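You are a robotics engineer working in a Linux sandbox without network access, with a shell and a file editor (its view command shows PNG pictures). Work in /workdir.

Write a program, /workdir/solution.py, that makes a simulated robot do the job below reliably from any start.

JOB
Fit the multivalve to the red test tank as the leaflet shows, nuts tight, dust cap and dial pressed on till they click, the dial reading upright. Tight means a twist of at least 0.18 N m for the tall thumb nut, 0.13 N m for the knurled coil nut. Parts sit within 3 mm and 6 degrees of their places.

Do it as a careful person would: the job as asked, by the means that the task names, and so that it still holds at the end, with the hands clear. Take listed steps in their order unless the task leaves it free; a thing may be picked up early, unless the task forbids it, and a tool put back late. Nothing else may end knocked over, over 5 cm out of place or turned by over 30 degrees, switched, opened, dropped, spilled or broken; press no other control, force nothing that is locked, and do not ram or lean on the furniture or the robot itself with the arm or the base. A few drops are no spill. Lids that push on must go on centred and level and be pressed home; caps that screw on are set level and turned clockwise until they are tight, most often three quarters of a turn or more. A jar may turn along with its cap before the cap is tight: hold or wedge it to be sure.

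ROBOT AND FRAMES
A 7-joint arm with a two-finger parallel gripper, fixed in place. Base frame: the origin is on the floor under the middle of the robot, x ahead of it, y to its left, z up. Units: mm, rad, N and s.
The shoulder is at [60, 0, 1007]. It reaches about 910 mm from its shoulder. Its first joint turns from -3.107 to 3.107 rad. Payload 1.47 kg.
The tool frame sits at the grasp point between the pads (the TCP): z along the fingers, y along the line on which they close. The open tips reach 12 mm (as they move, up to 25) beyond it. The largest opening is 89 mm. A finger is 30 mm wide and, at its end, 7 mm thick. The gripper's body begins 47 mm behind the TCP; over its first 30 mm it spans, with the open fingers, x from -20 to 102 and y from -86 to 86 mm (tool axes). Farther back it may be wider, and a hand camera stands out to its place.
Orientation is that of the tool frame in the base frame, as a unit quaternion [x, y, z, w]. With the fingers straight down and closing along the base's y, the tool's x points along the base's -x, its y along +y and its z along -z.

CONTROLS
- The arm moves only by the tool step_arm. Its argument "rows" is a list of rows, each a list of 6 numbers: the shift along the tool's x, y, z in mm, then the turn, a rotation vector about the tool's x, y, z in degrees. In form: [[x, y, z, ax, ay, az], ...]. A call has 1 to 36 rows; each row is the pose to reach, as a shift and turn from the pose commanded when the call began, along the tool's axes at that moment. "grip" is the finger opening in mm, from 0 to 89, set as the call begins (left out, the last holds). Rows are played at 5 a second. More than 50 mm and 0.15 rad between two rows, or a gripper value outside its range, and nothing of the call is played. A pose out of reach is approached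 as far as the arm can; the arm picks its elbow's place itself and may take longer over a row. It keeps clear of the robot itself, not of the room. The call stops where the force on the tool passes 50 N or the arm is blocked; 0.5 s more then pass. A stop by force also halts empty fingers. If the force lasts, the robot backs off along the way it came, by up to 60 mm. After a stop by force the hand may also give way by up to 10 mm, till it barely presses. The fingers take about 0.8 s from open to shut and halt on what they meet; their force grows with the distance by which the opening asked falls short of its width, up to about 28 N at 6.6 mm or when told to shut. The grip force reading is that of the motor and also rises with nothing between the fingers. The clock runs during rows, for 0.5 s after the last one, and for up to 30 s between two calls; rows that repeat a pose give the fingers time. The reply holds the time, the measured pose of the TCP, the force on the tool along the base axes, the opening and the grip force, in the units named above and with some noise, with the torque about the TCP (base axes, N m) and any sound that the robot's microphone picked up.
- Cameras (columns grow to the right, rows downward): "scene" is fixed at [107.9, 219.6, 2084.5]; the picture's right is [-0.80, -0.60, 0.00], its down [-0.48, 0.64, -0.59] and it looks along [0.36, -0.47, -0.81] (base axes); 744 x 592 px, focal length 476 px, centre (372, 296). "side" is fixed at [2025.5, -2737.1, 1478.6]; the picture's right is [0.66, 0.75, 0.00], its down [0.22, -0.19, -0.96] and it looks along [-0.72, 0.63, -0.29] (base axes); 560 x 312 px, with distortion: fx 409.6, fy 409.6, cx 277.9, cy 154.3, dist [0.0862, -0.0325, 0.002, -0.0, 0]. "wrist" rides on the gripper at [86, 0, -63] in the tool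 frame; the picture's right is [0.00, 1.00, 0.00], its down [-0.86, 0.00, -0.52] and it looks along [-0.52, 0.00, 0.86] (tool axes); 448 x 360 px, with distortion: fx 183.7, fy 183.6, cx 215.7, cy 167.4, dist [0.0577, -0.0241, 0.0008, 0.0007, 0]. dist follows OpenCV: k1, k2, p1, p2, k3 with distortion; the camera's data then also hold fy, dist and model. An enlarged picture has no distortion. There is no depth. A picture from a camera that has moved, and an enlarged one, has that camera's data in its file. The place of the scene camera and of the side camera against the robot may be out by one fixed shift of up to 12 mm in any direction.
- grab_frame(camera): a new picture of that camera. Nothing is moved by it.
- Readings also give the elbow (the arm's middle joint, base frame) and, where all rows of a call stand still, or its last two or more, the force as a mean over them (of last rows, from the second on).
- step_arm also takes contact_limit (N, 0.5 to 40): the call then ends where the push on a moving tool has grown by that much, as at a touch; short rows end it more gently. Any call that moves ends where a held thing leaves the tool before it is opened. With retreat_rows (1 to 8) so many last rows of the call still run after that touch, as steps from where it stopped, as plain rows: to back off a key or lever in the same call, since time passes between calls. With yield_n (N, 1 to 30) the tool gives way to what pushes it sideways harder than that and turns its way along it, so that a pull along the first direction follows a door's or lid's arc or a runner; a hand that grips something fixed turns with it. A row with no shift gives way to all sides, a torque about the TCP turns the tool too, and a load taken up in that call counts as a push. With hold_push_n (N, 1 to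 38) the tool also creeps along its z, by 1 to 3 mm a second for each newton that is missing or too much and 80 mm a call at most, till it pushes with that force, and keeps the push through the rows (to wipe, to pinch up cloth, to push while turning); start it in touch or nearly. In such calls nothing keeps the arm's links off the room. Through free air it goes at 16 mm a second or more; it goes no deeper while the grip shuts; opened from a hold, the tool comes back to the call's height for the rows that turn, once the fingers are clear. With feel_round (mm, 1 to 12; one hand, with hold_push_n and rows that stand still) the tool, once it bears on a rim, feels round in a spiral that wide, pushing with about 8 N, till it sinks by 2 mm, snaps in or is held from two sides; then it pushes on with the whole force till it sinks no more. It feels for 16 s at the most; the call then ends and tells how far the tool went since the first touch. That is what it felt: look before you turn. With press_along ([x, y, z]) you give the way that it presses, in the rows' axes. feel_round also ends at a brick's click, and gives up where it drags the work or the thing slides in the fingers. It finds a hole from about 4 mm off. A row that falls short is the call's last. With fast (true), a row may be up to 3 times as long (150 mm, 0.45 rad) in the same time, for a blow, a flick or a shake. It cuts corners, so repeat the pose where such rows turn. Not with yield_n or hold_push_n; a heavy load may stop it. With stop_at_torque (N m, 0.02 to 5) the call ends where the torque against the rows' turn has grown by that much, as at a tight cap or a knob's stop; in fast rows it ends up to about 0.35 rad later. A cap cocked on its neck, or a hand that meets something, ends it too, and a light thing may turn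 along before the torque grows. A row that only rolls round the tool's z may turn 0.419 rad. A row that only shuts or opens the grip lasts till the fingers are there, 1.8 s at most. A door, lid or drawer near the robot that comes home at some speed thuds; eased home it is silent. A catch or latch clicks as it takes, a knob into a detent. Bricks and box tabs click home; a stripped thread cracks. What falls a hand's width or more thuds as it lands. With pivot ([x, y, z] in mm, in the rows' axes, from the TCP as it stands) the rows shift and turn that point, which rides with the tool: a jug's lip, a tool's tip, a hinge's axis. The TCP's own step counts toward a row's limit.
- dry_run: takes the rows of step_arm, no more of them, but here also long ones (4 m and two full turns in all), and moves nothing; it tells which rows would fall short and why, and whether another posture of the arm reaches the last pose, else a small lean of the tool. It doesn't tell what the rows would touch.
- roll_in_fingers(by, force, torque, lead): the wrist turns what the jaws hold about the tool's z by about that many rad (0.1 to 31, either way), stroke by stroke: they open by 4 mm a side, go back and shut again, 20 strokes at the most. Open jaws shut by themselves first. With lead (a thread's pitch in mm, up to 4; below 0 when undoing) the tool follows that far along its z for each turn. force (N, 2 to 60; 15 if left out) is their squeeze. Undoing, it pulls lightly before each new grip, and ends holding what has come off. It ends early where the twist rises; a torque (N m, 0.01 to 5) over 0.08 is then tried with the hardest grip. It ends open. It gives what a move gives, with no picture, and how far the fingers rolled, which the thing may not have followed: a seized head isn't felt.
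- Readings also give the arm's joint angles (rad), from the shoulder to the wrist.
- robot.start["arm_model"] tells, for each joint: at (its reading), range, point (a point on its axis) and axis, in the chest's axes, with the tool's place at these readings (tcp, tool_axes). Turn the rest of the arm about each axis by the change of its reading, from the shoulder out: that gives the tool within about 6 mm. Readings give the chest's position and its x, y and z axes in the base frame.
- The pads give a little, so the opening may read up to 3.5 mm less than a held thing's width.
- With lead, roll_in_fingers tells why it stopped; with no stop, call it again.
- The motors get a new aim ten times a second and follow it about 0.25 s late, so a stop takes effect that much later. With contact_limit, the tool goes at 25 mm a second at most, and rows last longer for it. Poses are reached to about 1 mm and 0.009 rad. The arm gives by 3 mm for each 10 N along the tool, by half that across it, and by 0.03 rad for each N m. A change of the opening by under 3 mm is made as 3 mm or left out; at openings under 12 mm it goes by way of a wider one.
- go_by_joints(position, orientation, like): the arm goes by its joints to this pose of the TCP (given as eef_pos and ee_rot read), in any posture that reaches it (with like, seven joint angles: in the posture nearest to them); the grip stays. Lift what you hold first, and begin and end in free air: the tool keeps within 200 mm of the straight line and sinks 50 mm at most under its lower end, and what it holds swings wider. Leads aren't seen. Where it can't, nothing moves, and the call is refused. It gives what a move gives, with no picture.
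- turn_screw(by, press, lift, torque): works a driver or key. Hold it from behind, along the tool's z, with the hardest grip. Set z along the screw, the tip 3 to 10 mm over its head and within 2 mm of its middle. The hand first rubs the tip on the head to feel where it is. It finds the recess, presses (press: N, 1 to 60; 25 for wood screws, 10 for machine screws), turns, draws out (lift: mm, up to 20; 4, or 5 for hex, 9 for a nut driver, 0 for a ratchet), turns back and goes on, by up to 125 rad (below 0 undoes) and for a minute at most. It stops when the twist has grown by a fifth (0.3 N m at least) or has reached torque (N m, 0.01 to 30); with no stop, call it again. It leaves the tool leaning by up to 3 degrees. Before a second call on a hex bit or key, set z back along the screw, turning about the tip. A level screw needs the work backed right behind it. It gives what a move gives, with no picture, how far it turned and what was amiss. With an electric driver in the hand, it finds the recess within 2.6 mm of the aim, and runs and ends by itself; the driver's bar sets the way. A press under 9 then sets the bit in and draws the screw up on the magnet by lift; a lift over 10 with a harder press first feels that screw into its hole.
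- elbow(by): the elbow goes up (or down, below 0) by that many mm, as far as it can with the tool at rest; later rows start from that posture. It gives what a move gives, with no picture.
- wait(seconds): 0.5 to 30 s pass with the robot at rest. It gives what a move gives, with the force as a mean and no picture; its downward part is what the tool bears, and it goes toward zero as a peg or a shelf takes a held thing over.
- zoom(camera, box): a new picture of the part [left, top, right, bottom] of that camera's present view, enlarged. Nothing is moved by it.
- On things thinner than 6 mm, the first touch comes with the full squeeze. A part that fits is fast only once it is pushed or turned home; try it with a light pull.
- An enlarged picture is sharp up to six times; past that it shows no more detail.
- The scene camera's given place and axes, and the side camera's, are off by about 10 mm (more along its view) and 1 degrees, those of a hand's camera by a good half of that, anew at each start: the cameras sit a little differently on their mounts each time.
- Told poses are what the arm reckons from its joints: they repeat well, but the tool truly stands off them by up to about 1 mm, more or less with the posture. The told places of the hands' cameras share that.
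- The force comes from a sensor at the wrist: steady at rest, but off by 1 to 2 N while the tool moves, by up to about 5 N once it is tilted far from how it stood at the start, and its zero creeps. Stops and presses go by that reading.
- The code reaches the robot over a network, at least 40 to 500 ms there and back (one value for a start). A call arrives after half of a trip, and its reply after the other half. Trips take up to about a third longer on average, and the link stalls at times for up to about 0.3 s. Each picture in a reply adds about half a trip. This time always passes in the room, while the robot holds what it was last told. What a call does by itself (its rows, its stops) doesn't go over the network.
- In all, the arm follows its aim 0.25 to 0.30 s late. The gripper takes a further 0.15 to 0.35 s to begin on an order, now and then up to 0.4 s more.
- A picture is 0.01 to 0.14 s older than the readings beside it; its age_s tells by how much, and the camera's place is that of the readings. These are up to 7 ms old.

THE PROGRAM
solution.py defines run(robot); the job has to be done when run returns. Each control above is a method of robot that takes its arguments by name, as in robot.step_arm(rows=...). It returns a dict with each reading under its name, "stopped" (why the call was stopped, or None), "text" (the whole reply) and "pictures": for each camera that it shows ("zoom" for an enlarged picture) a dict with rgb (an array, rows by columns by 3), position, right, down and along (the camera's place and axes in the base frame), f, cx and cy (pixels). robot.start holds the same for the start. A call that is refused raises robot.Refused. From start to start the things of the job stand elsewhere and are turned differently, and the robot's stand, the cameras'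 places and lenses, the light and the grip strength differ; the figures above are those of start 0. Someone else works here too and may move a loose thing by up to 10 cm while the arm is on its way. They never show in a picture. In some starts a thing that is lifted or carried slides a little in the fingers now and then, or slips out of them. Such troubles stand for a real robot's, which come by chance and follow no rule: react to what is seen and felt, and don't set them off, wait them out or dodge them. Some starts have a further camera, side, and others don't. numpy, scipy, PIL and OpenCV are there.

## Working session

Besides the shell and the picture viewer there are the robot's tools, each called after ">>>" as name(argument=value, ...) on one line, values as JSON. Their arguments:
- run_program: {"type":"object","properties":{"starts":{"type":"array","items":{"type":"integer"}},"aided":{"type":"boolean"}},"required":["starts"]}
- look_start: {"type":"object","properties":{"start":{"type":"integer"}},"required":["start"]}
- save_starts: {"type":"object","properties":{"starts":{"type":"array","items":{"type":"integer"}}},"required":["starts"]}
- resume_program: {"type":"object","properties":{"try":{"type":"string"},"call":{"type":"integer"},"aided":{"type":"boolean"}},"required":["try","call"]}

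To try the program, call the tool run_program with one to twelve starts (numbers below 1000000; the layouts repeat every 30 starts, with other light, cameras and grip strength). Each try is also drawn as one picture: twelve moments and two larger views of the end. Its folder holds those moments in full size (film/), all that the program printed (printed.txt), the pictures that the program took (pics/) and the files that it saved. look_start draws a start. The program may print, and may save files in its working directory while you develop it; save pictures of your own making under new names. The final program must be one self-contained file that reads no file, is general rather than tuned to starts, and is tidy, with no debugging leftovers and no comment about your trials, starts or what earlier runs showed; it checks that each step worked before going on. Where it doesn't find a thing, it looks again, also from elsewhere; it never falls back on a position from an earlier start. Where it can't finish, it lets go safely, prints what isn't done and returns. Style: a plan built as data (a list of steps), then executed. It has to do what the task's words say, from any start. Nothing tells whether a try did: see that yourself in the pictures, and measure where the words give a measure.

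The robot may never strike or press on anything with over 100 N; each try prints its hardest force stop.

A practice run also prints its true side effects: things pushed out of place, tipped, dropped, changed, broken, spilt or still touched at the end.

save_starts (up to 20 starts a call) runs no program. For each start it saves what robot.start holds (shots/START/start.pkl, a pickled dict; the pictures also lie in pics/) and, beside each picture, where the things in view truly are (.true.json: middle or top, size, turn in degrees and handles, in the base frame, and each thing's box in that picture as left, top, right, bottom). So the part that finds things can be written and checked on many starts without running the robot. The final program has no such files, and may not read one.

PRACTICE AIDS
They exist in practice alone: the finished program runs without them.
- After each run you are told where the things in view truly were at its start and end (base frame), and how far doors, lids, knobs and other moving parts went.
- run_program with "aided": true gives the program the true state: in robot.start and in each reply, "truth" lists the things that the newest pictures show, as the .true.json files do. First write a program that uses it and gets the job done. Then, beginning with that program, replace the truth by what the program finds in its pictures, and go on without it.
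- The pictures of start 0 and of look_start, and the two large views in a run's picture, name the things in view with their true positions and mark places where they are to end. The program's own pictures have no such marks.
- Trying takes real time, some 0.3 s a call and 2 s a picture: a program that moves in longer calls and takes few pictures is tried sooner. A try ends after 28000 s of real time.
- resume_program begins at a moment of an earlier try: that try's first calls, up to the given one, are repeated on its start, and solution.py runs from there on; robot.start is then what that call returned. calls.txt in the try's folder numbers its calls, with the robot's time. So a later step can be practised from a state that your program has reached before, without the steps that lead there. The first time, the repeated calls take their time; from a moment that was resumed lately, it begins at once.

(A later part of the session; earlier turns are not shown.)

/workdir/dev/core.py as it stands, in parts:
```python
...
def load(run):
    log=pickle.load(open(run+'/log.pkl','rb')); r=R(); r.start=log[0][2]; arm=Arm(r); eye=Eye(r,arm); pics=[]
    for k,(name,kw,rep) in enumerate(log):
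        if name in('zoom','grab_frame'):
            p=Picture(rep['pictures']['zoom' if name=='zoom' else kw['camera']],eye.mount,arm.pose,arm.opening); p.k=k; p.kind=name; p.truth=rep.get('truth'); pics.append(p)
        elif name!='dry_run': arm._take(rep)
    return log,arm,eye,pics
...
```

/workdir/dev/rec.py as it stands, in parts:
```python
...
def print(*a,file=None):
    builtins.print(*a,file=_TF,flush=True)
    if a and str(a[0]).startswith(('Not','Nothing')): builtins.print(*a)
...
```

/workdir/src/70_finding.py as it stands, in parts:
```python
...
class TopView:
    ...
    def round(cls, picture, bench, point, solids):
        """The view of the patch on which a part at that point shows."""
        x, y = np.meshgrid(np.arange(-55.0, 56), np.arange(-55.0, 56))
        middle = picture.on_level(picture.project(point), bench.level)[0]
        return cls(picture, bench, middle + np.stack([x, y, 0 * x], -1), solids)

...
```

```bash
cd /workdir && cat src/20_shapes.py src/40_arm.py && ls runs | tail -14 && ls runs/035_start18 | head -30
```

```text
# ---------------------------------------------------------------- the things of the job
# The tank's frame lies on its flange: x along the studs, y away from the label, z up.
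# A part's frame lies on its axis at its underside; the valve's lies on top of its flange.

TANK_HEIGHT = 70.0
TANK_RADIUS = 85.0
STUDS = (-62.7, 70.3)
VALVE_SEAT = 11.0
DIAL_BOSS = (-17.5, 0.0)
FILLER = (17.8, -23.2)
COIL_POST = (20.8, 17.2)

TANK = (Tube(0, 0, 40.1, -8, 0, edges="t"),
        Tube(0, 0, 20.3, 0, 2.5, 17.9, "T"),
        *(Tube(x, 0, 9.9, -18, 4.8, edges="t") for x in STUDS),
        *(Tube(x, 0, 2.6, 5, 18, edges="") for x in STUDS),
        Tube(0, 0, TANK_RADIUS, -66, -17, edges=""),
        Tube(0, 0, 76, -17, -10, edges=""),
        Block((-81, -81, -70), (81, 81, -66), ""),
        *(Tube(x, y, 7.5, -66, -60, edges="") for x in (-71, 71) for y in (-71, 71)))

VALVE = (Tube(0, 0, 39.9, -5.8, 0),
         *(Tube(x, 0, 11.3, -5.8, 0, 3.3, "tsbT") for x in STUDS),
         Block((-55, -9, -5.8), (-39, 9, 0), "x"),
         Block((39, -9, -5.8), (63, 9, 0), "x"),
         Tube(*DIAL_BOSS, 16.1, 0, 14.8, edges="ts"),
         Tube(*DIAL_BOSS, 13.6, 14.8, 20.4, edges="t"),
         Tube(*FILLER, 9.7, 0, 11, edges=""),
         Tube(*FILLER, 7.0, 11, 20.5, 4.0, "sT"),
         Tube(*COIL_POST, 8.7, 0, 6.5, edges=""),
         Tube(*COIL_POST, 6.0, 6.5, 32.8, edges="ts"),
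         Tube(*COIL_POST, 2.5, 32.8, 40, edges=""),
         Tube(0, 0, 16, -62, -5.8, edges=""))
VALVE_STAND = (Tube(0, 0, 24.5, 0, 64, edges=""), Block((-41, -33, 0), (41, 33, 9), ""))

RING = (Tube(0, 0, 28, 0.4, 4.6, 21.4, "tsbTB"),)
RING_STAND = (Block((-33, -7, 4), (33, 7, 11)), Block((-35, -14, 0), (35, 14, 4)))

THUMB_NUT = (Tube(0, 0, 10.9, 0.2, 3.0, 3.2, "tsbB"),
             Tube(0, 0, 7.1, 3.0, 22.2, edges="sb"),
             Tube(0, 0, 12.6, 22.2, 34.8, 3.0, "tsbT"))
DUST_CAP = (Tube(0, 0, 10.9, 0, 10, 8.0, "sbB"), Tube(0, 0, 10.9, 10, 15.8, edges="ts"))
DIAL = (Tube(0, 0, 18.5, 0, 6.5, 14.3, "sbB"), Tube(0, 0, 18.5, 6.5, 15.3, edges="s"),
        Tube(0, 0, 16.8, 15.3, 16.2, edges="t"))
COIL = (Tube(0, 0, 14, 0.2, 26.8, 6.6, "tsbTB"), Block((-6, 12, 13), (6, 18, 25)))
COIL_NUT = (Tube(0, 0, 11.2, 0.2, 14.8, 3.0, "tsbT"),)

# The leaflet's frame lies at the middle of its foot, leaning back with the board.
LEAFLET_LEAN = turn(-X * 33 * DEG)
LEAFLET = (Block((-218, -3, -8), (218, 110, 320)),)


# The work place beyond the white line, in the tank's frame.
NEXT_PLACE = (Block((350, -230, -70), (900, 500, -25), ""), Block((380, 70, -70), (900, 500, 230), ""))


@dataclass(frozen=True, eq=False)
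class Kind:
    """A kind of part: band holds the heights between which the fingers take it across its radius."""
    name: str
    shape: tuple
    radius: float
    height: float
    band: tuple
    colour: str
    keyed: bool = False


SEAL = Kind("seal ring", RING, 28.0, 5.0, (0.0, 5.0), "green")
BODY = Kind("multivalve", VALVE, 39.7, 40.0, (-5.8, 0.0), "yellow", keyed=True)
NUT = Kind("thumb nut", THUMB_NUT, 12.6, 35.0, (22.0, 35.0), "grey")
CAP = Kind("dust cap", DUST_CAP, 10.9, 15.8, (0.0, 15.8), "yellow")
GAUGE = Kind("dial", DIAL, 18.5, 16.2, (0.0, 16.2), "grey", keyed=True)
MAGNET = Kind("coil", COIL, 14.0, 27.0, (13.0, 25.0), "blue", keyed=True)
KNOB = Kind("coil nut", COIL_NUT, 11.3, 15.0, (0.0, 15.0), "grey")
HOLDER = Kind("ring stand", RING_STAND, 38.0, 11.0, (0.0, 0.0), "grey")
SMALL_KINDS = (SEAL, NUT, CAP, GAUGE, MAGNET, KNOB)


def tip_reach(opening):
    """How far the fingertips stand beyond the TCP."""
    return float(np.sqrt(55.0 ** 2 - ((opening - 18) / 2) ** 2) - 30)


@lru_cache(maxsize=64)
def hand_in_view(opening):
    """The fingers and the gripper's body, as far as the wrist camera sees them."""
    tip, half = tip_reach(opening), opening / 2
    solids = [Block((-24, -54, -150), (24, 54, -46))]
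    for side in (-1, 1):
        for x, inner, outer, low, high in ((16, 0, 7, tip - 42, tip), (8, 7, 14, tip - 55, tip - 8),
                                           (15, -4, 43, -75, tip - 42)):
            ys = sorted((side * (half + inner), side * (half + outer)))
            solids.append(Block((-x, ys[0], low), (x, ys[1], high)))
    return tuple(solids)


def skin(low, high, spacing, room=0.0):
    """Points all over a box, each followed by the room that it needs."""
    points = np.array(choices(*[np.linspace(a, b, int(np.ceil((b - a) / spacing)) + 1)
                                for a, b in zip(low, high)])).T
    points = points[((points == low) | (points == high)).any(1)]
    return np.c_[points, np.full(len(points), room)]


@lru_cache(maxsize=64)
def hand_points(opening, width):
    """The hand with its camera in the tool's frame, as points with the room that they need.

    The fingers are taken both at the opening and shut to the width.
    """
    tip, half = tip_reach(opening), opening / 2
    finger = np.vstack([skin((-15, half, tip - 16), (15, half + 7, tip), 4.3),
                        skin((-15, width / 2, tip_reach(width)), (15, width / 2 + 7, tip_reach(width)), 4.3),
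                        skin((-15, half + 7, tip - 42), (15, half + 7, tip - 22), 7.5),
                        skin((-8, half + 14, tip - 36), (8, half + 14, tip - 8), 8),
                        *(skin((-15, half + out, tip - back), (15, half + out, tip - back), 10, 1)
                          for out, back in ((0, 42), (10, 42), (20, 40), (31, 49), (42, 58), (42, 72), (42, 85)))])
    return np.vstack([finger, finger * (1, -1, 1, 1),
                      skin((-20, -50, -75), (20, 50, -49), 13, 3),
                      skin((-33, -48, -145), (33, 48, -80), 22, 7),
                      skin((-53, -28, -113), (-53, 28, -77), 12, 3),
                      skin((34, -22, -83), (100, 22, -49), 12, 3),
                      [(0, 0, z, 48) for z in (-160, -200, -240)]])


# ---------------------------------------------------------------- the arm

EASY_STRETCH = 628.0
FULL_STRETCH = 641.0


class Setback(Exception):
    """A step did not go as planned and has to be tried anew."""


class Dropped(Setback):
    """The held part has left the fingers."""


class Missing(Setback):
    """A part is nowhere to be seen."""


@dataclass
class Posture:
    """How the arm stands, elbow up, for a tool pose or a stack of them (approximate)."""
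    wrist: np.ndarray
    forearm: np.ndarray
    stretch: np.ndarray
    twist: np.ndarray
    bend: np.ndarray
    roll: np.ndarray

    @property
    def crook(self):
        """The wrist's bend in the arm's own plane; near zero the wrist would flip over."""
        return np.minimum(self.bend, self.bend * np.cos(self.twist))

    @property
    def strain(self):
        """A cost that grows towards the joints' limits and is infinite beyond them."""
        twist = self.twist * np.minimum(np.abs(self.bend) / 0.5, 1)
        possible = ((self.stretch < FULL_STRETCH) & (self.stretch > 190) & (self.roll < 2.75)
                    & (self.crook > -0.25) & (self.bend < 2.3) & (twist < 1.35))
        cost = ((np.maximum(self.stretch - 620, 0) / 14) ** 2 + (np.maximum(260 - self.stretch, 0) / 50) ** 2
                + (self.roll / 2.3) ** 4 + twist ** 2 + (np.maximum(0.5 - self.crook, 0) / 0.2) ** 2)
        return np.where(possible, cost, np.inf)


class Arm:
    """Moves the tool to poses in the base frame and keeps the latest readings."""

    def __init__(self, robot):
        self.robot = robot
        self.sounds = []
        self.aim_known = True
        self._take(robot.start)
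        self.aim = self.pose
        model = robot.start["arm_model"]
        joints = np.array(model["point"])
        self.shoulder = np.array(robot.start["chest position"]) + joints[0]
        self.upper_arm = length(joints[3] - joints[1])
        self.forearm = length(joints[5] - joints[3])
        hand_axis = np.array(model["axis"][6])
        hand = np.array(model["tcp"]) - joints[5]
        self.hand_length = hand @ hand_axis
        self.hand_offset = length(hand - hand_axis * self.hand_length)

    def _take(self, reply):
        self.reply = reply
        self.pose = shift(reply["eef_pos"])
        self.pose[:3, :3] = Rotation.from_quat(reply["ee_rot"]).as_matrix()
        self.opening = reply["opening"]
        self.force = np.array(reply.get("mean force", reply["contact_force"]), float)
        self.torque = np.array(reply["ft_torque"], float)
        self.sounds += [line for line in reply["text"].splitlines() if line.startswith("heard")]

    def heard(self, *sounds):
        return any(sound in line for line in self.sounds for sound in sounds)

    def call(self, control, **arguments):
        """Runs a control that steers by itself; the aim is then where the tool stands."""
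        self._take(getattr(self.robot, control)(**arguments))
        self.aim, self.aim_known = self.pose, False
        return self.reply["stopped"] or ""

    def rows(self, poses):
        """The poses as rows; a turn that grows beyond half a turn goes on the same way round."""
        steps = gap(self.aim, np.array(poses))
        for last, step in zip(steps[:-1, 3:], steps[1:, 3:]):
            other = step - 2 * np.pi * unit(step)
            if length(other - last) < length(step - last):
                step[:] = other
        return np.round(np.c_[steps[:, :3], steps[:, 3:] / DEG], 3).tolist()

    def step(self, poses, loaded=False, **options):
        """One step_arm call through the poses; returns why it stopped, if it did."""
        self._take(self.robot.step_arm(rows=self.rows(poses), **options))
        stop, miss = self.reply["stopped"] or "", gap(poses[-1], self.pose)
        if stop or "measured one" in self.reply["text"] or (length(miss[:3]) > 8 and not loaded):
            self.aim = self.pose
        elif loaded:
            self.aim = poses[-1]
        else:
            free = length(gap(self.aim, poses[-1])[:3]) > 8
            self.aim = nudged(poses[-1], miss if free and not self.aim_known else 0.2 * miss)
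            self.aim_known |= free
        if "left the tool" in stop:
            raise Dropped("the part slipped out of the fingers")
        return stop

    def grip(self, opening):
        self.step([self.aim] * 2, grip=float(np.clip(opening, 0, 89)))

    def follow(self, poses, stride=45.0, **options):
        """Plays poses in as many rows and calls as they need; returns why it stopped, if it did."""
        rows, last = [], self.aim
        for pose in poses:
            step = gap(last, pose)
            count = int(max(length(step[:3]) / stride, length(step[3:]) / 0.14)) + 1
            rows += [nudged(last, step * (k + 1) / count) for k in range(count)]
            last = pose
        while rows:
            too_far = length(gap(self.aim, np.array(rows[:35]))[:, 3:]) > 2.8
            count = too_far.argmax() + 1 if too_far.any() else len(too_far)
            part, rows = rows[:count], rows[count:]
            stop = self.step(part if rows else part + part[-1:], **options)
            if stop or length(place(self.pose) - place(part[-1])) > 8:
                return stop or "it fell short"
        return ""

    def go(self, poses, **options):
        stop = self.follow(poses, **options)
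        if stop:
            raise Setback(f"the arm did not get through: {stop}")

    def trim(self, pose):
        """Takes up what the tool falls short of a pose."""
        for _ in range(3):
            miss = gap(self.pose, pose)
            if length(miss[:3]) < 0.4 and length(miss[3:]) < 0.4 * DEG:
                return
            self.step([nudged(self.aim, miss)] * 2)

    def lower(self, end, limit, slow=6.0):
        """Moves straight to a pose, gently over the last mm; tells whether a touch ended it."""
        way = place(self.aim) - place(end)
        backs = np.linspace(min(slow, length(way)), 0, int(slow / 1.5) + 1)
        return bool(self.follow(shift(np.outer(backs, unit(way))) @ end, 5.0, contact_limit=limit))

    def push(self, force, zero):
        """Bears straight down with a force, and gives way to what pushes the tool aside."""
        load = self.force - zero
        outward = unit((place(self.pose) - self.shoulder) * (1, 1, 0))
        step = (load - force * Z) * (0.15, 0.15, 0.33) - 0.1 * (force - load[2]) * outward
        self.step([shift(step) @ self.aim] * 3, loaded=True)

    def reaches(self, poses):
        """Asks the robot whether it could go through the poses from where it stands."""
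        picks = np.unique(np.linspace(0, len(poses) - 1, 30).round().astype(int))
        try:
            return "every row is in reach" in self.robot.dry_run(rows=self.rows([poses[k] for k in picks]))["text"]
        except self.robot.Refused:
            return True

    def bearing(self, point):
        return heading(point - self.shoulder)

    def polar(self, pose):
        """A pose as bearing, radius and height from the shoulder, then the tool's lean (2) and yaw."""
        bearing = self.bearing(place(pose))
        local = turn(Z, -bearing) @ shift(-self.shoulder) @ pose
        lean = turn_between(-Z, axis(local))
        return np.r_[bearing, local[0, 3], local[2, 3], lean[:2], yaw_of(turn(-lean) @ local)]

    def from_polar(self, values):
        bearing, radius, height, lean_x, lean_y, yaw = np.transpose(values)
        return (shift(self.shoulder) @ turn(Z, bearing) @ shift(radius, 0, height)
                @ turn(np.stack([lean_x, lean_y, 0 * yaw], -1)) @ pointing_down(yaw))

    def line(self, start, end, stride=45.0):
        """Poses from start to end that swing round the shoulder and keep the wrist off its stop."""
        first, last, step = self.polar(start), self.polar(end), gap(start, end)
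        if start is self.aim:
            first[5] += 2 * np.pi * np.round((-self.reply["joint angles"][6] - first[5]) / (2 * np.pi))
        if length(step[3:]) < 0.1:
            last[5] = first[5] + wrap(last[5] - first[5])
        change = last - first
        count = int(max(1.1 * length(step[:3]) / stride, (length(change[3:5]) + abs(change[5] + change[0])) / 0.13)) + 1
        return self.from_polar(first + np.outer(np.arange(1, count + 1) / count, change))

    @property
    def awry(self):
        """Whether the elbow has wandered aside or the wrist has flipped over."""
        joints = self.reply["joint angles"]
        return abs(joints[2]) > 0.75 or joints[5] < 0 or abs(joints[6]) > 2.9

    def home(self):
        """A pose high over the bench, on the arm's present bearing."""
        return self.from_polar((self.bearing(place(self.pose)), 480.0, 100.0, 0.0, -20 * DEG, 0.0))

    def straighten(self):
        """Goes home by the joints into the plain posture, elbow up. The hand has to be high already."""
        home = self.home()
        self.call("go_by_joints", position=place(home).tolist(),
                  orientation=Rotation.from_matrix(home[:3, :3]).as_quat().tolist(),
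                  like=[float(self.bearing(place(home))), -0.25, 0.0, 2.0, 0.0, 1.0, 0.0])

    def leaning(self, poses, pivot, limit=EASY_STRETCH):
        """The poses, each leant outwards about a point of the tool as far as the reach needs."""
        pivots = (place(poses) + dot(poses[:, :3, :3], np.asarray(pivot)[..., None, :]))[:, None]
        sideways = unit(np.cross(pivots - self.shoulder, Z))
        options = swung(poses[:, None], sideways * np.arange(0, 50, 0.5)[:, None] * DEG, pivots)
        fits = self.posture(options).stretch <= np.reshape(limit, (-1, 1)) + 0.01
        return options[np.arange(len(poses)), fits.argmax(1)]

    def posture(self, pose):
        z = axis(pose)
        level = unit((place(pose) - self.shoulder) * (1, 1, 0))
        outward = dot(turn(turn_between(-Z, z))[..., :3, :3], level[..., None, :])
        for _ in range(5):
            wrist = place(pose) - z * self.hand_length - outward * self.hand_offset
            stretch = length(wrist - self.shoulder)
            line = unit(wrist - self.shoulder)
            side = unit(np.cross(Z, line))
            cosine = (stretch ** 2 + self.forearm ** 2 - self.upper_arm ** 2) / (2 * stretch * self.forearm)
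            droop = np.arccos(np.clip(cosine, -1, 1))[..., None] + 0.22
            forearm = line * np.cos(droop) + np.cross(side, line) * np.sin(droop)
            across = unit(forearm - z * dot(forearm, z)[..., None])
            outward = unit(outward + across * np.sign(dot(across, outward) + 1e-9)[..., None])
        return Posture(wrist, forearm, stretch, twist=between(np.cross(outward, z), side),
                       bend=np.arctan2(dot(forearm, outward), dot(forearm, z)),
                       roll=between(outward, pose[..., :3, 0]))


034_start39
034_start45
034_start7
034_start8
035_start11
035_start13
035_start17
035_start18
035_start19
035_start37
035_start46
035_start6
035_start7
035_start8
calls.txt
film
film.png
log.pkl
meta.pkl
pics
printed.txt
solution.py
state0.pkl
state1.pkl
state2.pkl
state3.pkl
state4.pkl
state5.pkl
state6.pkl
state7.pkl
trace.txt
```

```bash
cd /workdir && cat dev/pics.py dev/trace.py dev/rec.py | head -220; ls runs/035_start18/pics | tail -22
```

```text
import sys,glob; sys.path.insert(0,'/workdir/dev')
from core import *
run=glob.glob('/workdir/runs/'+sys.argv[1]+'*')[0]
log,arm,eye,pics=load(run); pics={p.k:p for p in pics}
sheet([cv2.resize((255*(pics[int(k)].rgb/255.)**0.75).astype(np.uint8),(448,360)) for k in sys.argv[2:]],'/tmp/a.png',min(3,len(sys.argv)-2))
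# dev instrumentation
import sys as _sys
_T={'robot':None,'fitter':None,'t0':time.time(),'looks':[]}
def note(*a):
    r=_T['robot']; last=next((x[2] for x in r.log[::-1] if 'time' in x[2]),{})
    print('[%d t%.0f]'%(len(r.log)-1,last.get('time',0)),*a)
def _wrap(cls,name,after):
    f=getattr(cls,name)
    def g(self,*a,**k):
        out=f(self,*a,**k); after(self,out,*a,**k); return out
    setattr(cls,name,g)
def _tk(p): return apply(inverse(_T['fitter'].bench.tank),p).round().astype(int)[:2].tolist()
_refine,_locate,_identify=refine,locate,identify
def terr(shape,pose,tool=None):
    if shape in(VALVE,TANK): return ''
    tr=next((x[2].get('truth') for x in _T['robot'].log[::-1] if x[0]=='zoom'),None)
    if not tr: return ''
    m=middle_of(shape,pose); o=min(tr,key=lambda o:length(np.array(o['centre'])-m)); d=np.array(o['centre'])-m
    if tool is not None: d=d@tool[:3,:3]
    return 'TRUE-EST %s tilt %d/%.0f'%(d.round(1),o['tilt'],between(axis(pose),Z)/DEG)+(' yaw %.0f'%(wrap(o['yaw']*DEG-yaw_of(pose))/DEG) if shape in(DIAL,COIL) else '')
def refine(pictures,shape,prior,*a,**k):
    f=_refine(pictures,shape,prior,*a,**k); who=_sys._getframe(1).f_code.co_name
    if who=='sight_seat': note('  base q%.2f n%d'%(f.quality,f.count),rel(prior,f.pose))
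    return f
def locate(picture,shape,pose,*a,**k):
    f=_locate(picture,shape,pose,*a,**k); who=_sys._getframe(1).f_code.co_name
    if who in('reach_round','check'): note('  %s q%.2f n%d'%(who,f.quality,f.count),rel(pose,f.pose).round(1),terr(shape,f.pose))
    return f
def identify(picture,bench,point,solids,kinds):
    S=_identify(picture,bench,point,solids,kinds)
    if S and S[0].score>1.0: note('  see',apply(inverse(bench.tank),point).round().astype(int)[:2].tolist(),[(x.kind.name,round(float(axis(x.pose)[2])),round(float(x.score),2)) for x in S[:2]]); return S
_look=Hand.look
def look(self,picture):
    h=self.held; ok=_look(self,picture); tool=picture.tool; c=(0,0,np.mean(self.part.kind.band))
    note('  in hand',apply(self.held,c)-apply(h,c),turn_of(self.held@inverse(h))/DEG,'q%.2f'%_refine([picture],self.part.shape,tool@self.held,(.01,)*6,self.bench.solids(),(0.6,)).quality,terr(self.part.shape,tool@self.held,tool))
    _T['looks'].append(dict(k=len(_T['robot'].log)-1,kind=self.part.kind.name,before=h,after=self.held,solids=[(next(k for k,v in globals().items() if v is a),b) for a,b in self.bench.solids()]))
    return ok
Hand.look=look
_take=Hand.take
def take(self,part,move):
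    tool=part.pose@move.grasp; st=move.station
    note('take',part.kind.name,_tk(part.middle),'lean %.0f'%(between(axis(tool),-Z)/DEG),'w%.0f'%move.width,'->','goal' if st.final else (_tk(place(st.pose)),round(float(axis(st.pose)[2]))))
    ok=_take(self,part,move); note('  took' if ok else '  no way',self.arm.opening); return ok
Hand.take=take
_wrap(Hand,'let_go',lambda s,o,*a: note('  let go',_tk(o.middle)))
_lower=Arm.lower
def lower(self,end,*a):
    z=self.force; t=_lower(self,end,*a); note('  lower',t,'left',place(self.pose)-place(end),'dF',self.force-z); return t
Arm.lower=lower
_wrap(Arm,'trim',lambda s,o,pose: note('  trim',rel(pose,s.pose)))
_wrap(Arm,'push',lambda s,o,f,zero: note('  push',f,s.force-zero,'z %.1f'%place(s.pose)[2]))
_wrap(Arm,'call',lambda s,o,c,**k: note('  call',c,{a:b for a,b in k.items() if a in('hold_push_n','feel_round','by')},o[:60],place(s.pose),s.force))
_wrap(Fitter,'thread_holds',lambda s,o,zero: note('  holds',o,np.array(_T['robot'].log[-2][2].get('mean force'))-zero))
_wrap(Hand,'put_aside',lambda s,o: note('  put aside',_tk(place(s.arm.pose))))
_plug=plug_fit
def plug_fit(*a):
    f=_plug(*a)
    if _sys._getframe(1).f_code.co_name=='check': note('  plug q%.2f n%d'%(f.quality,f.count),rel(a[1][0],f.pose)[5])
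    return f
_wrap(Fitter,'twist_home',lambda s,o,w: note('  twist',o))
_wrap(Scout,'visit',lambda s,o,p,r,d,*a,**k: note('visit',_tk(p),d,o))
_follow=Arm.follow
def follow(self,poses,*a,**k):
    o=_follow(self,poses,*a,**k)
    if o=='it fell short': note('  SHORT',rel(poses[-1],self.pose),'at',place(self.pose),self.reply['joint angles'],self.force)
    return o
Arm.follow=follow
_travel=Bench.travel
def travel(self,end,load=None):
    o=_travel(self,end,load)
    if not o: note('  no travel',_T['robot'].log[-1][0],_T['robot'].log[-1][2]['text'][:150] if _T['robot'].log[-1][0]=='dry_run' else '')
    return o
Bench.travel=travel
_attempt=Fitter.attempt
def attempt(self,step):
    note('=====',step.name,'real %.0f'%(time.time()-_T['t0']))
    _T['fitter']=self
    st=dict(call=len(_T['robot'].log)-1,mount=self.eye.mount.copy(),tank=self.bench.tank,aim=self.arm.aim,first=_T['start0'],
        things=[(next(k for k,v in globals().items() if v is t.shape),t.pose,t.kind and t.kind.name) for t in self.bench.things],
        mounted={PLAN.index(k):self.bench.things.index(v) for k,v in self.mounted.items()},seen=self.scout.seen.copy())
    pickle.dump(st,open('state%d.pkl'%PLAN.index(step),'wb'))
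    return _attempt(self,step)
Fitter.attempt=attempt
_over=Scout.overview
def overview(self):
    _T['fitter']=type('F',(),{'bench':self.bench})(); _over(self)
Scout.overview=overview
_run=run
def resume(robot,folder,index):
    st=pickle.load(open('/workdir/runs/%s/state%d.pkl'%(folder,index),'rb')); now=robot.start; robot.start=_T['start0']=st['first']
    f=Fitter.__new__(Fitter); f.arm=arm=Arm(robot); f.eye=eye=Eye(robot,arm); eye.mount[:]=st['mount']
    if 'eef_pos' in now: arm._take(now)
    else: arm._take(robot.wait(seconds=0.5))
    arm.aim=st['aim']; f.bench=bench=Bench(arm,st['tank']); kinds={k.name:k for k in SMALL_KINDS+(BODY,HOLDER)}
    bench.things=[Thing(globals()[n],p,kinds.get(k)) for n,p,k in st['things']]
    f.mounted={PLAN[k]:bench.things[v] for k,v in st['mounted'].items()}; f.base=f.mounted.get(PLAN[1],bench.things[0]); f.stray=None
    f.scout=Scout(arm,eye,bench,[s.kind for s in PLAN[index:]]); f.scout.seen=st['seen']; f.planner=Planner(arm,bench); f.hand=Hand(arm,eye,bench,f.planner); _T['fitter']=f
    for step in PLAN[index:RESUME[2] if len(RESUME)>2 else None]:
        if not f.attempt(step): break
RESUME=None
def run(robot):
    robot=_T['robot']=Rec(robot); _T['start0']=robot.start
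    try: _run(robot) if RESUME is None else resume(robot,*RESUME[:2])
    except Exception: print("Not ok:",traceback.format_exc()[-600:])
    finally: note('end real %.0f'%(time.time()-_T['t0'])); robot.dump(); pickle.dump(dict(looks=_T['looks'],mount=_T['fitter'].eye.mount if hasattr(_T['fitter'],'eye') else None),open('meta.pkl','wb'))
import pickle, time, traceback
np.set_printoptions(precision=2, suppress=True, linewidth=160)
KNOWN=['mean force','time','eef_pos','ee_rot','contact_force','ft_torque','opening','finger_force','joint angles','elbow',"joints allow a turn about the tool's z of",'chest position','chest axes','truth']
import builtins
_TF=open('trace.txt','w')
def print(*a,file=None):
    builtins.print(*a,file=_TF,flush=True)
    if a and str(a[0]).startswith(('Not','Nothing')): builtins.print(*a)
LIMITS=[1300,5000]
class Rec:
    """Records all calls of a run."""
    def __init__(s, robot):
        s._r = robot; s.t0 = time.time(); s.start = robot.start; s.Refused = robot.Refused; s.log = [('start', {}, robot.start)]
    def __getattr__(s, name):
        def call(**kw):
            if len(s.log) > LIMITS[0] or time.time() - s.t0 > LIMITS[1]: raise SystemError('dev abort')
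            r = getattr(s._r, name)(**kw)
            s.log.append((name, kw, r if name in ('zoom', 'grab_frame') else {k: v for k, v in r.items() if k != 'pictures'}))
            extra = [l for l in r['text'].split('\n') if l.split(':')[0] not in KNOWN and 'every row is in reach' not in l and 'changed by as much' not in l and 'stops so far' not in l]
            if extra and name not in ('zoom', 'grab_frame'): print('   !!', len(s.log) - 1, name, [e[:200] for e in extra])
            return r
        return call
    def dump(s): pickle.dump(s.log, open('log.pkl', 'wb'))
def say(arm, t=''):
    r = arm.reply; print(t, 't', r['time'], 'p', r['eef_pos'], 'F', arm.force, 'T', r['ft_torque'], 'w', r['opening'], r['finger_force'])
def truth_of(robot, name):
    for _, _, r in robot.log[::-1]:
        t = [o for o in r.get('truth') or [] if o['name'] == name]
        if t: return t
def rel(a, b):
    g = gap(a, b); return np.r_[g[:3], g[3:] / DEG]
480_zoom.json
480_zoom.png
481_zoom.json
481_zoom.png
486_zoom.json
486_zoom.png
493_zoom.json
493_zoom.png
502_zoom.json
502_zoom.png
505_zoom.json
505_zoom.png
509_zoom.json
509_zoom.png
512_zoom.json
512_zoom.png
517_zoom.json
517_zoom.png
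531_zoom.json
531_zoom.png
534_zoom.json
534_zoom.png
```

```bash
cd /workdir && python3 dev/pics.py 035_start18 444 453 456 467 479 482 && cat > /tmp/q.py <<'E'
import pickle
log=pickle.load(open('/workdir/runs/035_start18/log.pkl','rb'))
for k in range(395,len(log)):
    n,a,r=log[k]
    t=[o for o in r.get('truth') or [] if o['name'] in('coil','solenoid coil') or 'coil' in o['name']]
    if t and n=='zoom': print(k,n,[(o['name'],[round(x,1) for x in o['centre']],o['yaw']) for o in t])
for k in range(468,479): print(k,log[k][0],{a:b for a,b in log[k][1].items() if a!='rows'},log[k][2].get('eef_pos'),log[k][2].get('opening'),log[k][2].get('ft_torque'))
E
python3 /tmp/q.py
```

```text
401 zoom [('valve coil', [721.0, -73.0, 841.0], -45.0)]
406 zoom [('valve coil', [721.0, -73.0, 841.0], -45.0), ('knurled coil nut', [797.0, 27.0, 747.0], 48.0)]
407 zoom [('valve coil', [721.0, -73.0, 841.0], -45.0), ('knurled coil nut', [797.0, 27.0, 747.0], 48.0)]
408 zoom [('valve coil', [721.0, -73.0, 841.0], -45.0), ('knurled coil nut', [797.0, 27.0, 747.0], 48.0)]
413 zoom [('valve coil', [721.0, -73.0, 841.0], -45.0), ('knurled coil nut', [797.0, 27.0, 747.0], 48.0)]
426 zoom [('valve coil', [721.0, -73.0, 841.0], -45.0), ('knurled coil nut', [761.0, 40.0, 747.0], 37.0)]
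430 zoom [('valve coil', [721.0, -73.0, 841.0], -45.0), ('knurled coil nut', [761.0, 40.0, 747.0], 37.0)]
431 zoom [('valve coil', [721.0, -73.0, 841.0], -45.0), ('knurled coil nut', [761.0, 40.0, 747.0], 37.0)]
432 zoom [('valve coil', [721.0, -73.0, 841.0], -45.0), ('knurled coil nut', [761.0, 40.0, 747.0], 37.0)]
437 zoom [('valve coil', [721.0, -73.0, 841.0], -45.0), ('knurled coil nut', [761.0, 40.0, 747.0], 37.0)]
444 zoom [('valve coil', [721.0, -73.0, 841.0], -45.0), ('knurled coil nut', [720.0, -71.0, 878.0], 53.0)]
453 zoom [('valve coil', [721.0, -73.0, 841.0], -45.0), ('knurled coil nut', [720.0, -74.0, 868.0], 47.0)]
456 zoom [('valve coil', [721.0, -73.0, 841.0], -45.0), ('knurled coil nut', [720.0, -74.0, 868.0], 47.0)]
459 zoom [('valve coil', [721.0, -73.0, 841.0], -45.0), ('knurled coil nut', [720.0, -74.0, 868.0], 47.0)]
462 zoom [('valve coil', [721.0, -73.0, 841.0], -45.0), ('knurled coil nut', [720.0, -74.0, 868.0], 47.0)]
467 zoom [('valve coil', [721.0, -73.0, 841.0], -45.0), ('knurled coil nut', [720.0, -74.0, 868.0], 47.0)]
479 zoom [('valve coil', [721.0, -76.0, 841.0], -161.0), ('knurled coil nut', [720.0, -74.0, 862.0], -126.0)]
482 zoom [('valve coil', [721.0, -76.0, 841.0], -161.0), ('knurled coil nut', [720.0, -74.0, 862.0], -126.0)]
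468 step_arm {} [720.1, -70.5, 905.3] 38.8 [-0.02, -0.09, 0.0]
469 step_arm {'contact_limit': 4.0} [718.9, -70.8, 885.5] 38.8 [-0.03, -0.09, 0.0]
470 roll_in_fingers {'by': 20.0, 'force': 15, 'torque': 0.182, 'lead': 1.0} [720.8, -74.7, 881.0] 34.6 [-0.05, -0.11, 0.01]
471 roll_in_fingers {'by': 20.0, 'force': 15, 'torque': 0.182, 'lead': 1.0} [720.8, -73.6, 880.2] 34.6 [-0.04, -0.12, 0.0]
472 roll_in_fingers {'by': 20.0, 'force': 15, 'torque': 0.182, 'lead': 1.0} [721.3, -73.4, 880.7] 34.3 [-0.05, -0.12, 0.01]
473 step_arm {'grip': 0.0} [721.3, -73.4, 880.7] 22.4 [-0.01, 0.06, 0.02]
474 step_arm {} [721.3, -73.4, 880.7] 22.4 [-0.1, -0.23, 0.1]
475 step_arm {} [721.3, -73.4, 880.7] 22.4 [-0.18, -0.23, 0.13]
476 step_arm {} [721.2, -73.5, 880.7] 22.4 [-0.01, 0.01, 0.2]
477 step_arm {'grip': 34.3} [721.2, -73.5, 880.6] 34.3 [-0.04, -0.1, 0.0]
478 step_arm {} [721.2, -73.6, 900.8] 34.3 [-0.03, -0.11, 0.0]
```

View /tmp/a.png

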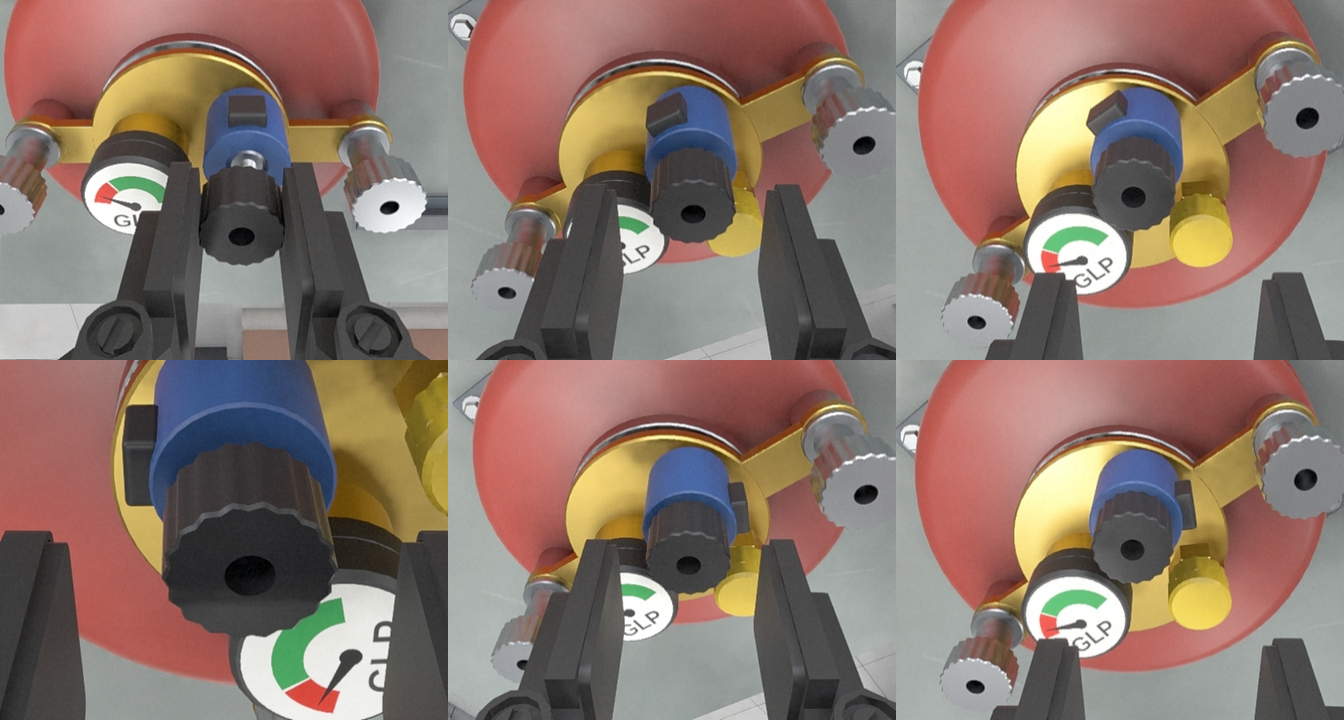

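```bash
cd /workdir && cat > /tmp/q.py <<'E'
import pickle,glob,numpy as np
from scipy.spatial.transform import Rotation as R
for d in sorted(glob.glob('/workdir/runs/03[345]_*')):
    try: log=pickle.load(open(d+'/log.pkl','rb'))
    except Exception: continue
    ks=[k for k,(n,a,r) in enumerate(log) if n=='roll_in_fingers' and a['torque']<0.2]
    if not ks: continue
    def yaw(rng):
        for k in rng:
            t=[o for o in log[k][2].get('truth') or [] if o['name']=='valve coil']
            if t and log[k][0]=='zoom': return t[0]['yaw']
    z=R.from_quat(log[ks[-1]][2]['ee_rot']).as_matrix()[:,2]
    before=next(log[k][2] for k in range(ks[0]-1,0,-1) if 'eef_pos' in log[k][2])
    print(d[-11:],'z0',before['eef_pos'][2],[log[k][2]['eef_pos'][2] for k in ks],'lean %.1f'%np.degrees(np.arccos(-z[2])),'yaw',yaw(range(ks[0],0,-1)),yaw(range(ks[-1],len(log))))
E
python3 /tmp/q.py; grep -h "check q" runs/035_*/trace.txt | awk '{print}' | wc -l
```

```text
/033_start0 z0 889.9 [886.5, 883.3] lean 1.2 yaw -45.0 -45.0
/033_start1 z0 888.2 [884.7, 881.9] lean 0.8 yaw -46.0 -46.0
033_start14 z0 888.7 [885.8, 882.8] lean 1.4 yaw -89.0 -89.0
/033_start2 z0 888.6 [885.2, 882.1] lean 0.7 yaw 1.0 1.0
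/033_start9 z0 888.1 [885.6, 883.9] lean 0.6 yaw -2.0 -2.0
034_start10 z0 887.8 [885.0, 881.5] lean 1.1 yaw -46.0 -46.0
034_start12 z0 889.0 [887.2, 885.5] lean 0.5 yaw -45.0 -45.0
034_start15 z0 889.2 [886.3, 884.3] lean 0.6 yaw -45.0 -45.0
034_start16 z0 888.5 [885.5, 882.8] lean 0.8 yaw -45.0 -45.0
/034_start3 z0 888.8 [886.1, 883.7] lean 1.2 yaw -46.0 -46.0
034_start31 z0 888.0 [885.3, 882.4] lean 0.6 yaw -46.0 -46.0
034_start39 z0 889.0 [885.5, 883.4, 883.0] lean 0.5 yaw -2.0 -2.0
034_start45 z0 887.6 [884.4, 881.8] lean 0.4 yaw -45.0 -45.0
035_start11 z0 887.6 [885.7, 884.5] lean 0.7 yaw 0.0 0.0
035_start13 z0 888.6 [887.2, 885.5] lean 0.6 yaw -44.0 -44.0
035_start17 z0 887.9 [885.2, 882.5] lean 1.1 yaw -47.0 -47.0
035_start18 z0 885.5 [881.0, 880.2, 880.7] lean 1.3 yaw -45.0 -161.0
035_start19 z0 887.7 [883.5, 881.6] lean 1.2 yaw -45.0 -45.0
035_start37 z0 887.3 [884.7, 882.4] lean 0.5 yaw -1.0 -1.0
035_start46 z0 890.5 [886.6, 883.6] lean 0.9 yaw -45.0 -45.0
/035_start6 z0 887.4 [886.4, 885.5] lean 1.0 yaw -46.0 -46.0
/035_start7 z0 887.8 [885.0, 883.8] lean 0.7 yaw 0.0 0.0
132
```

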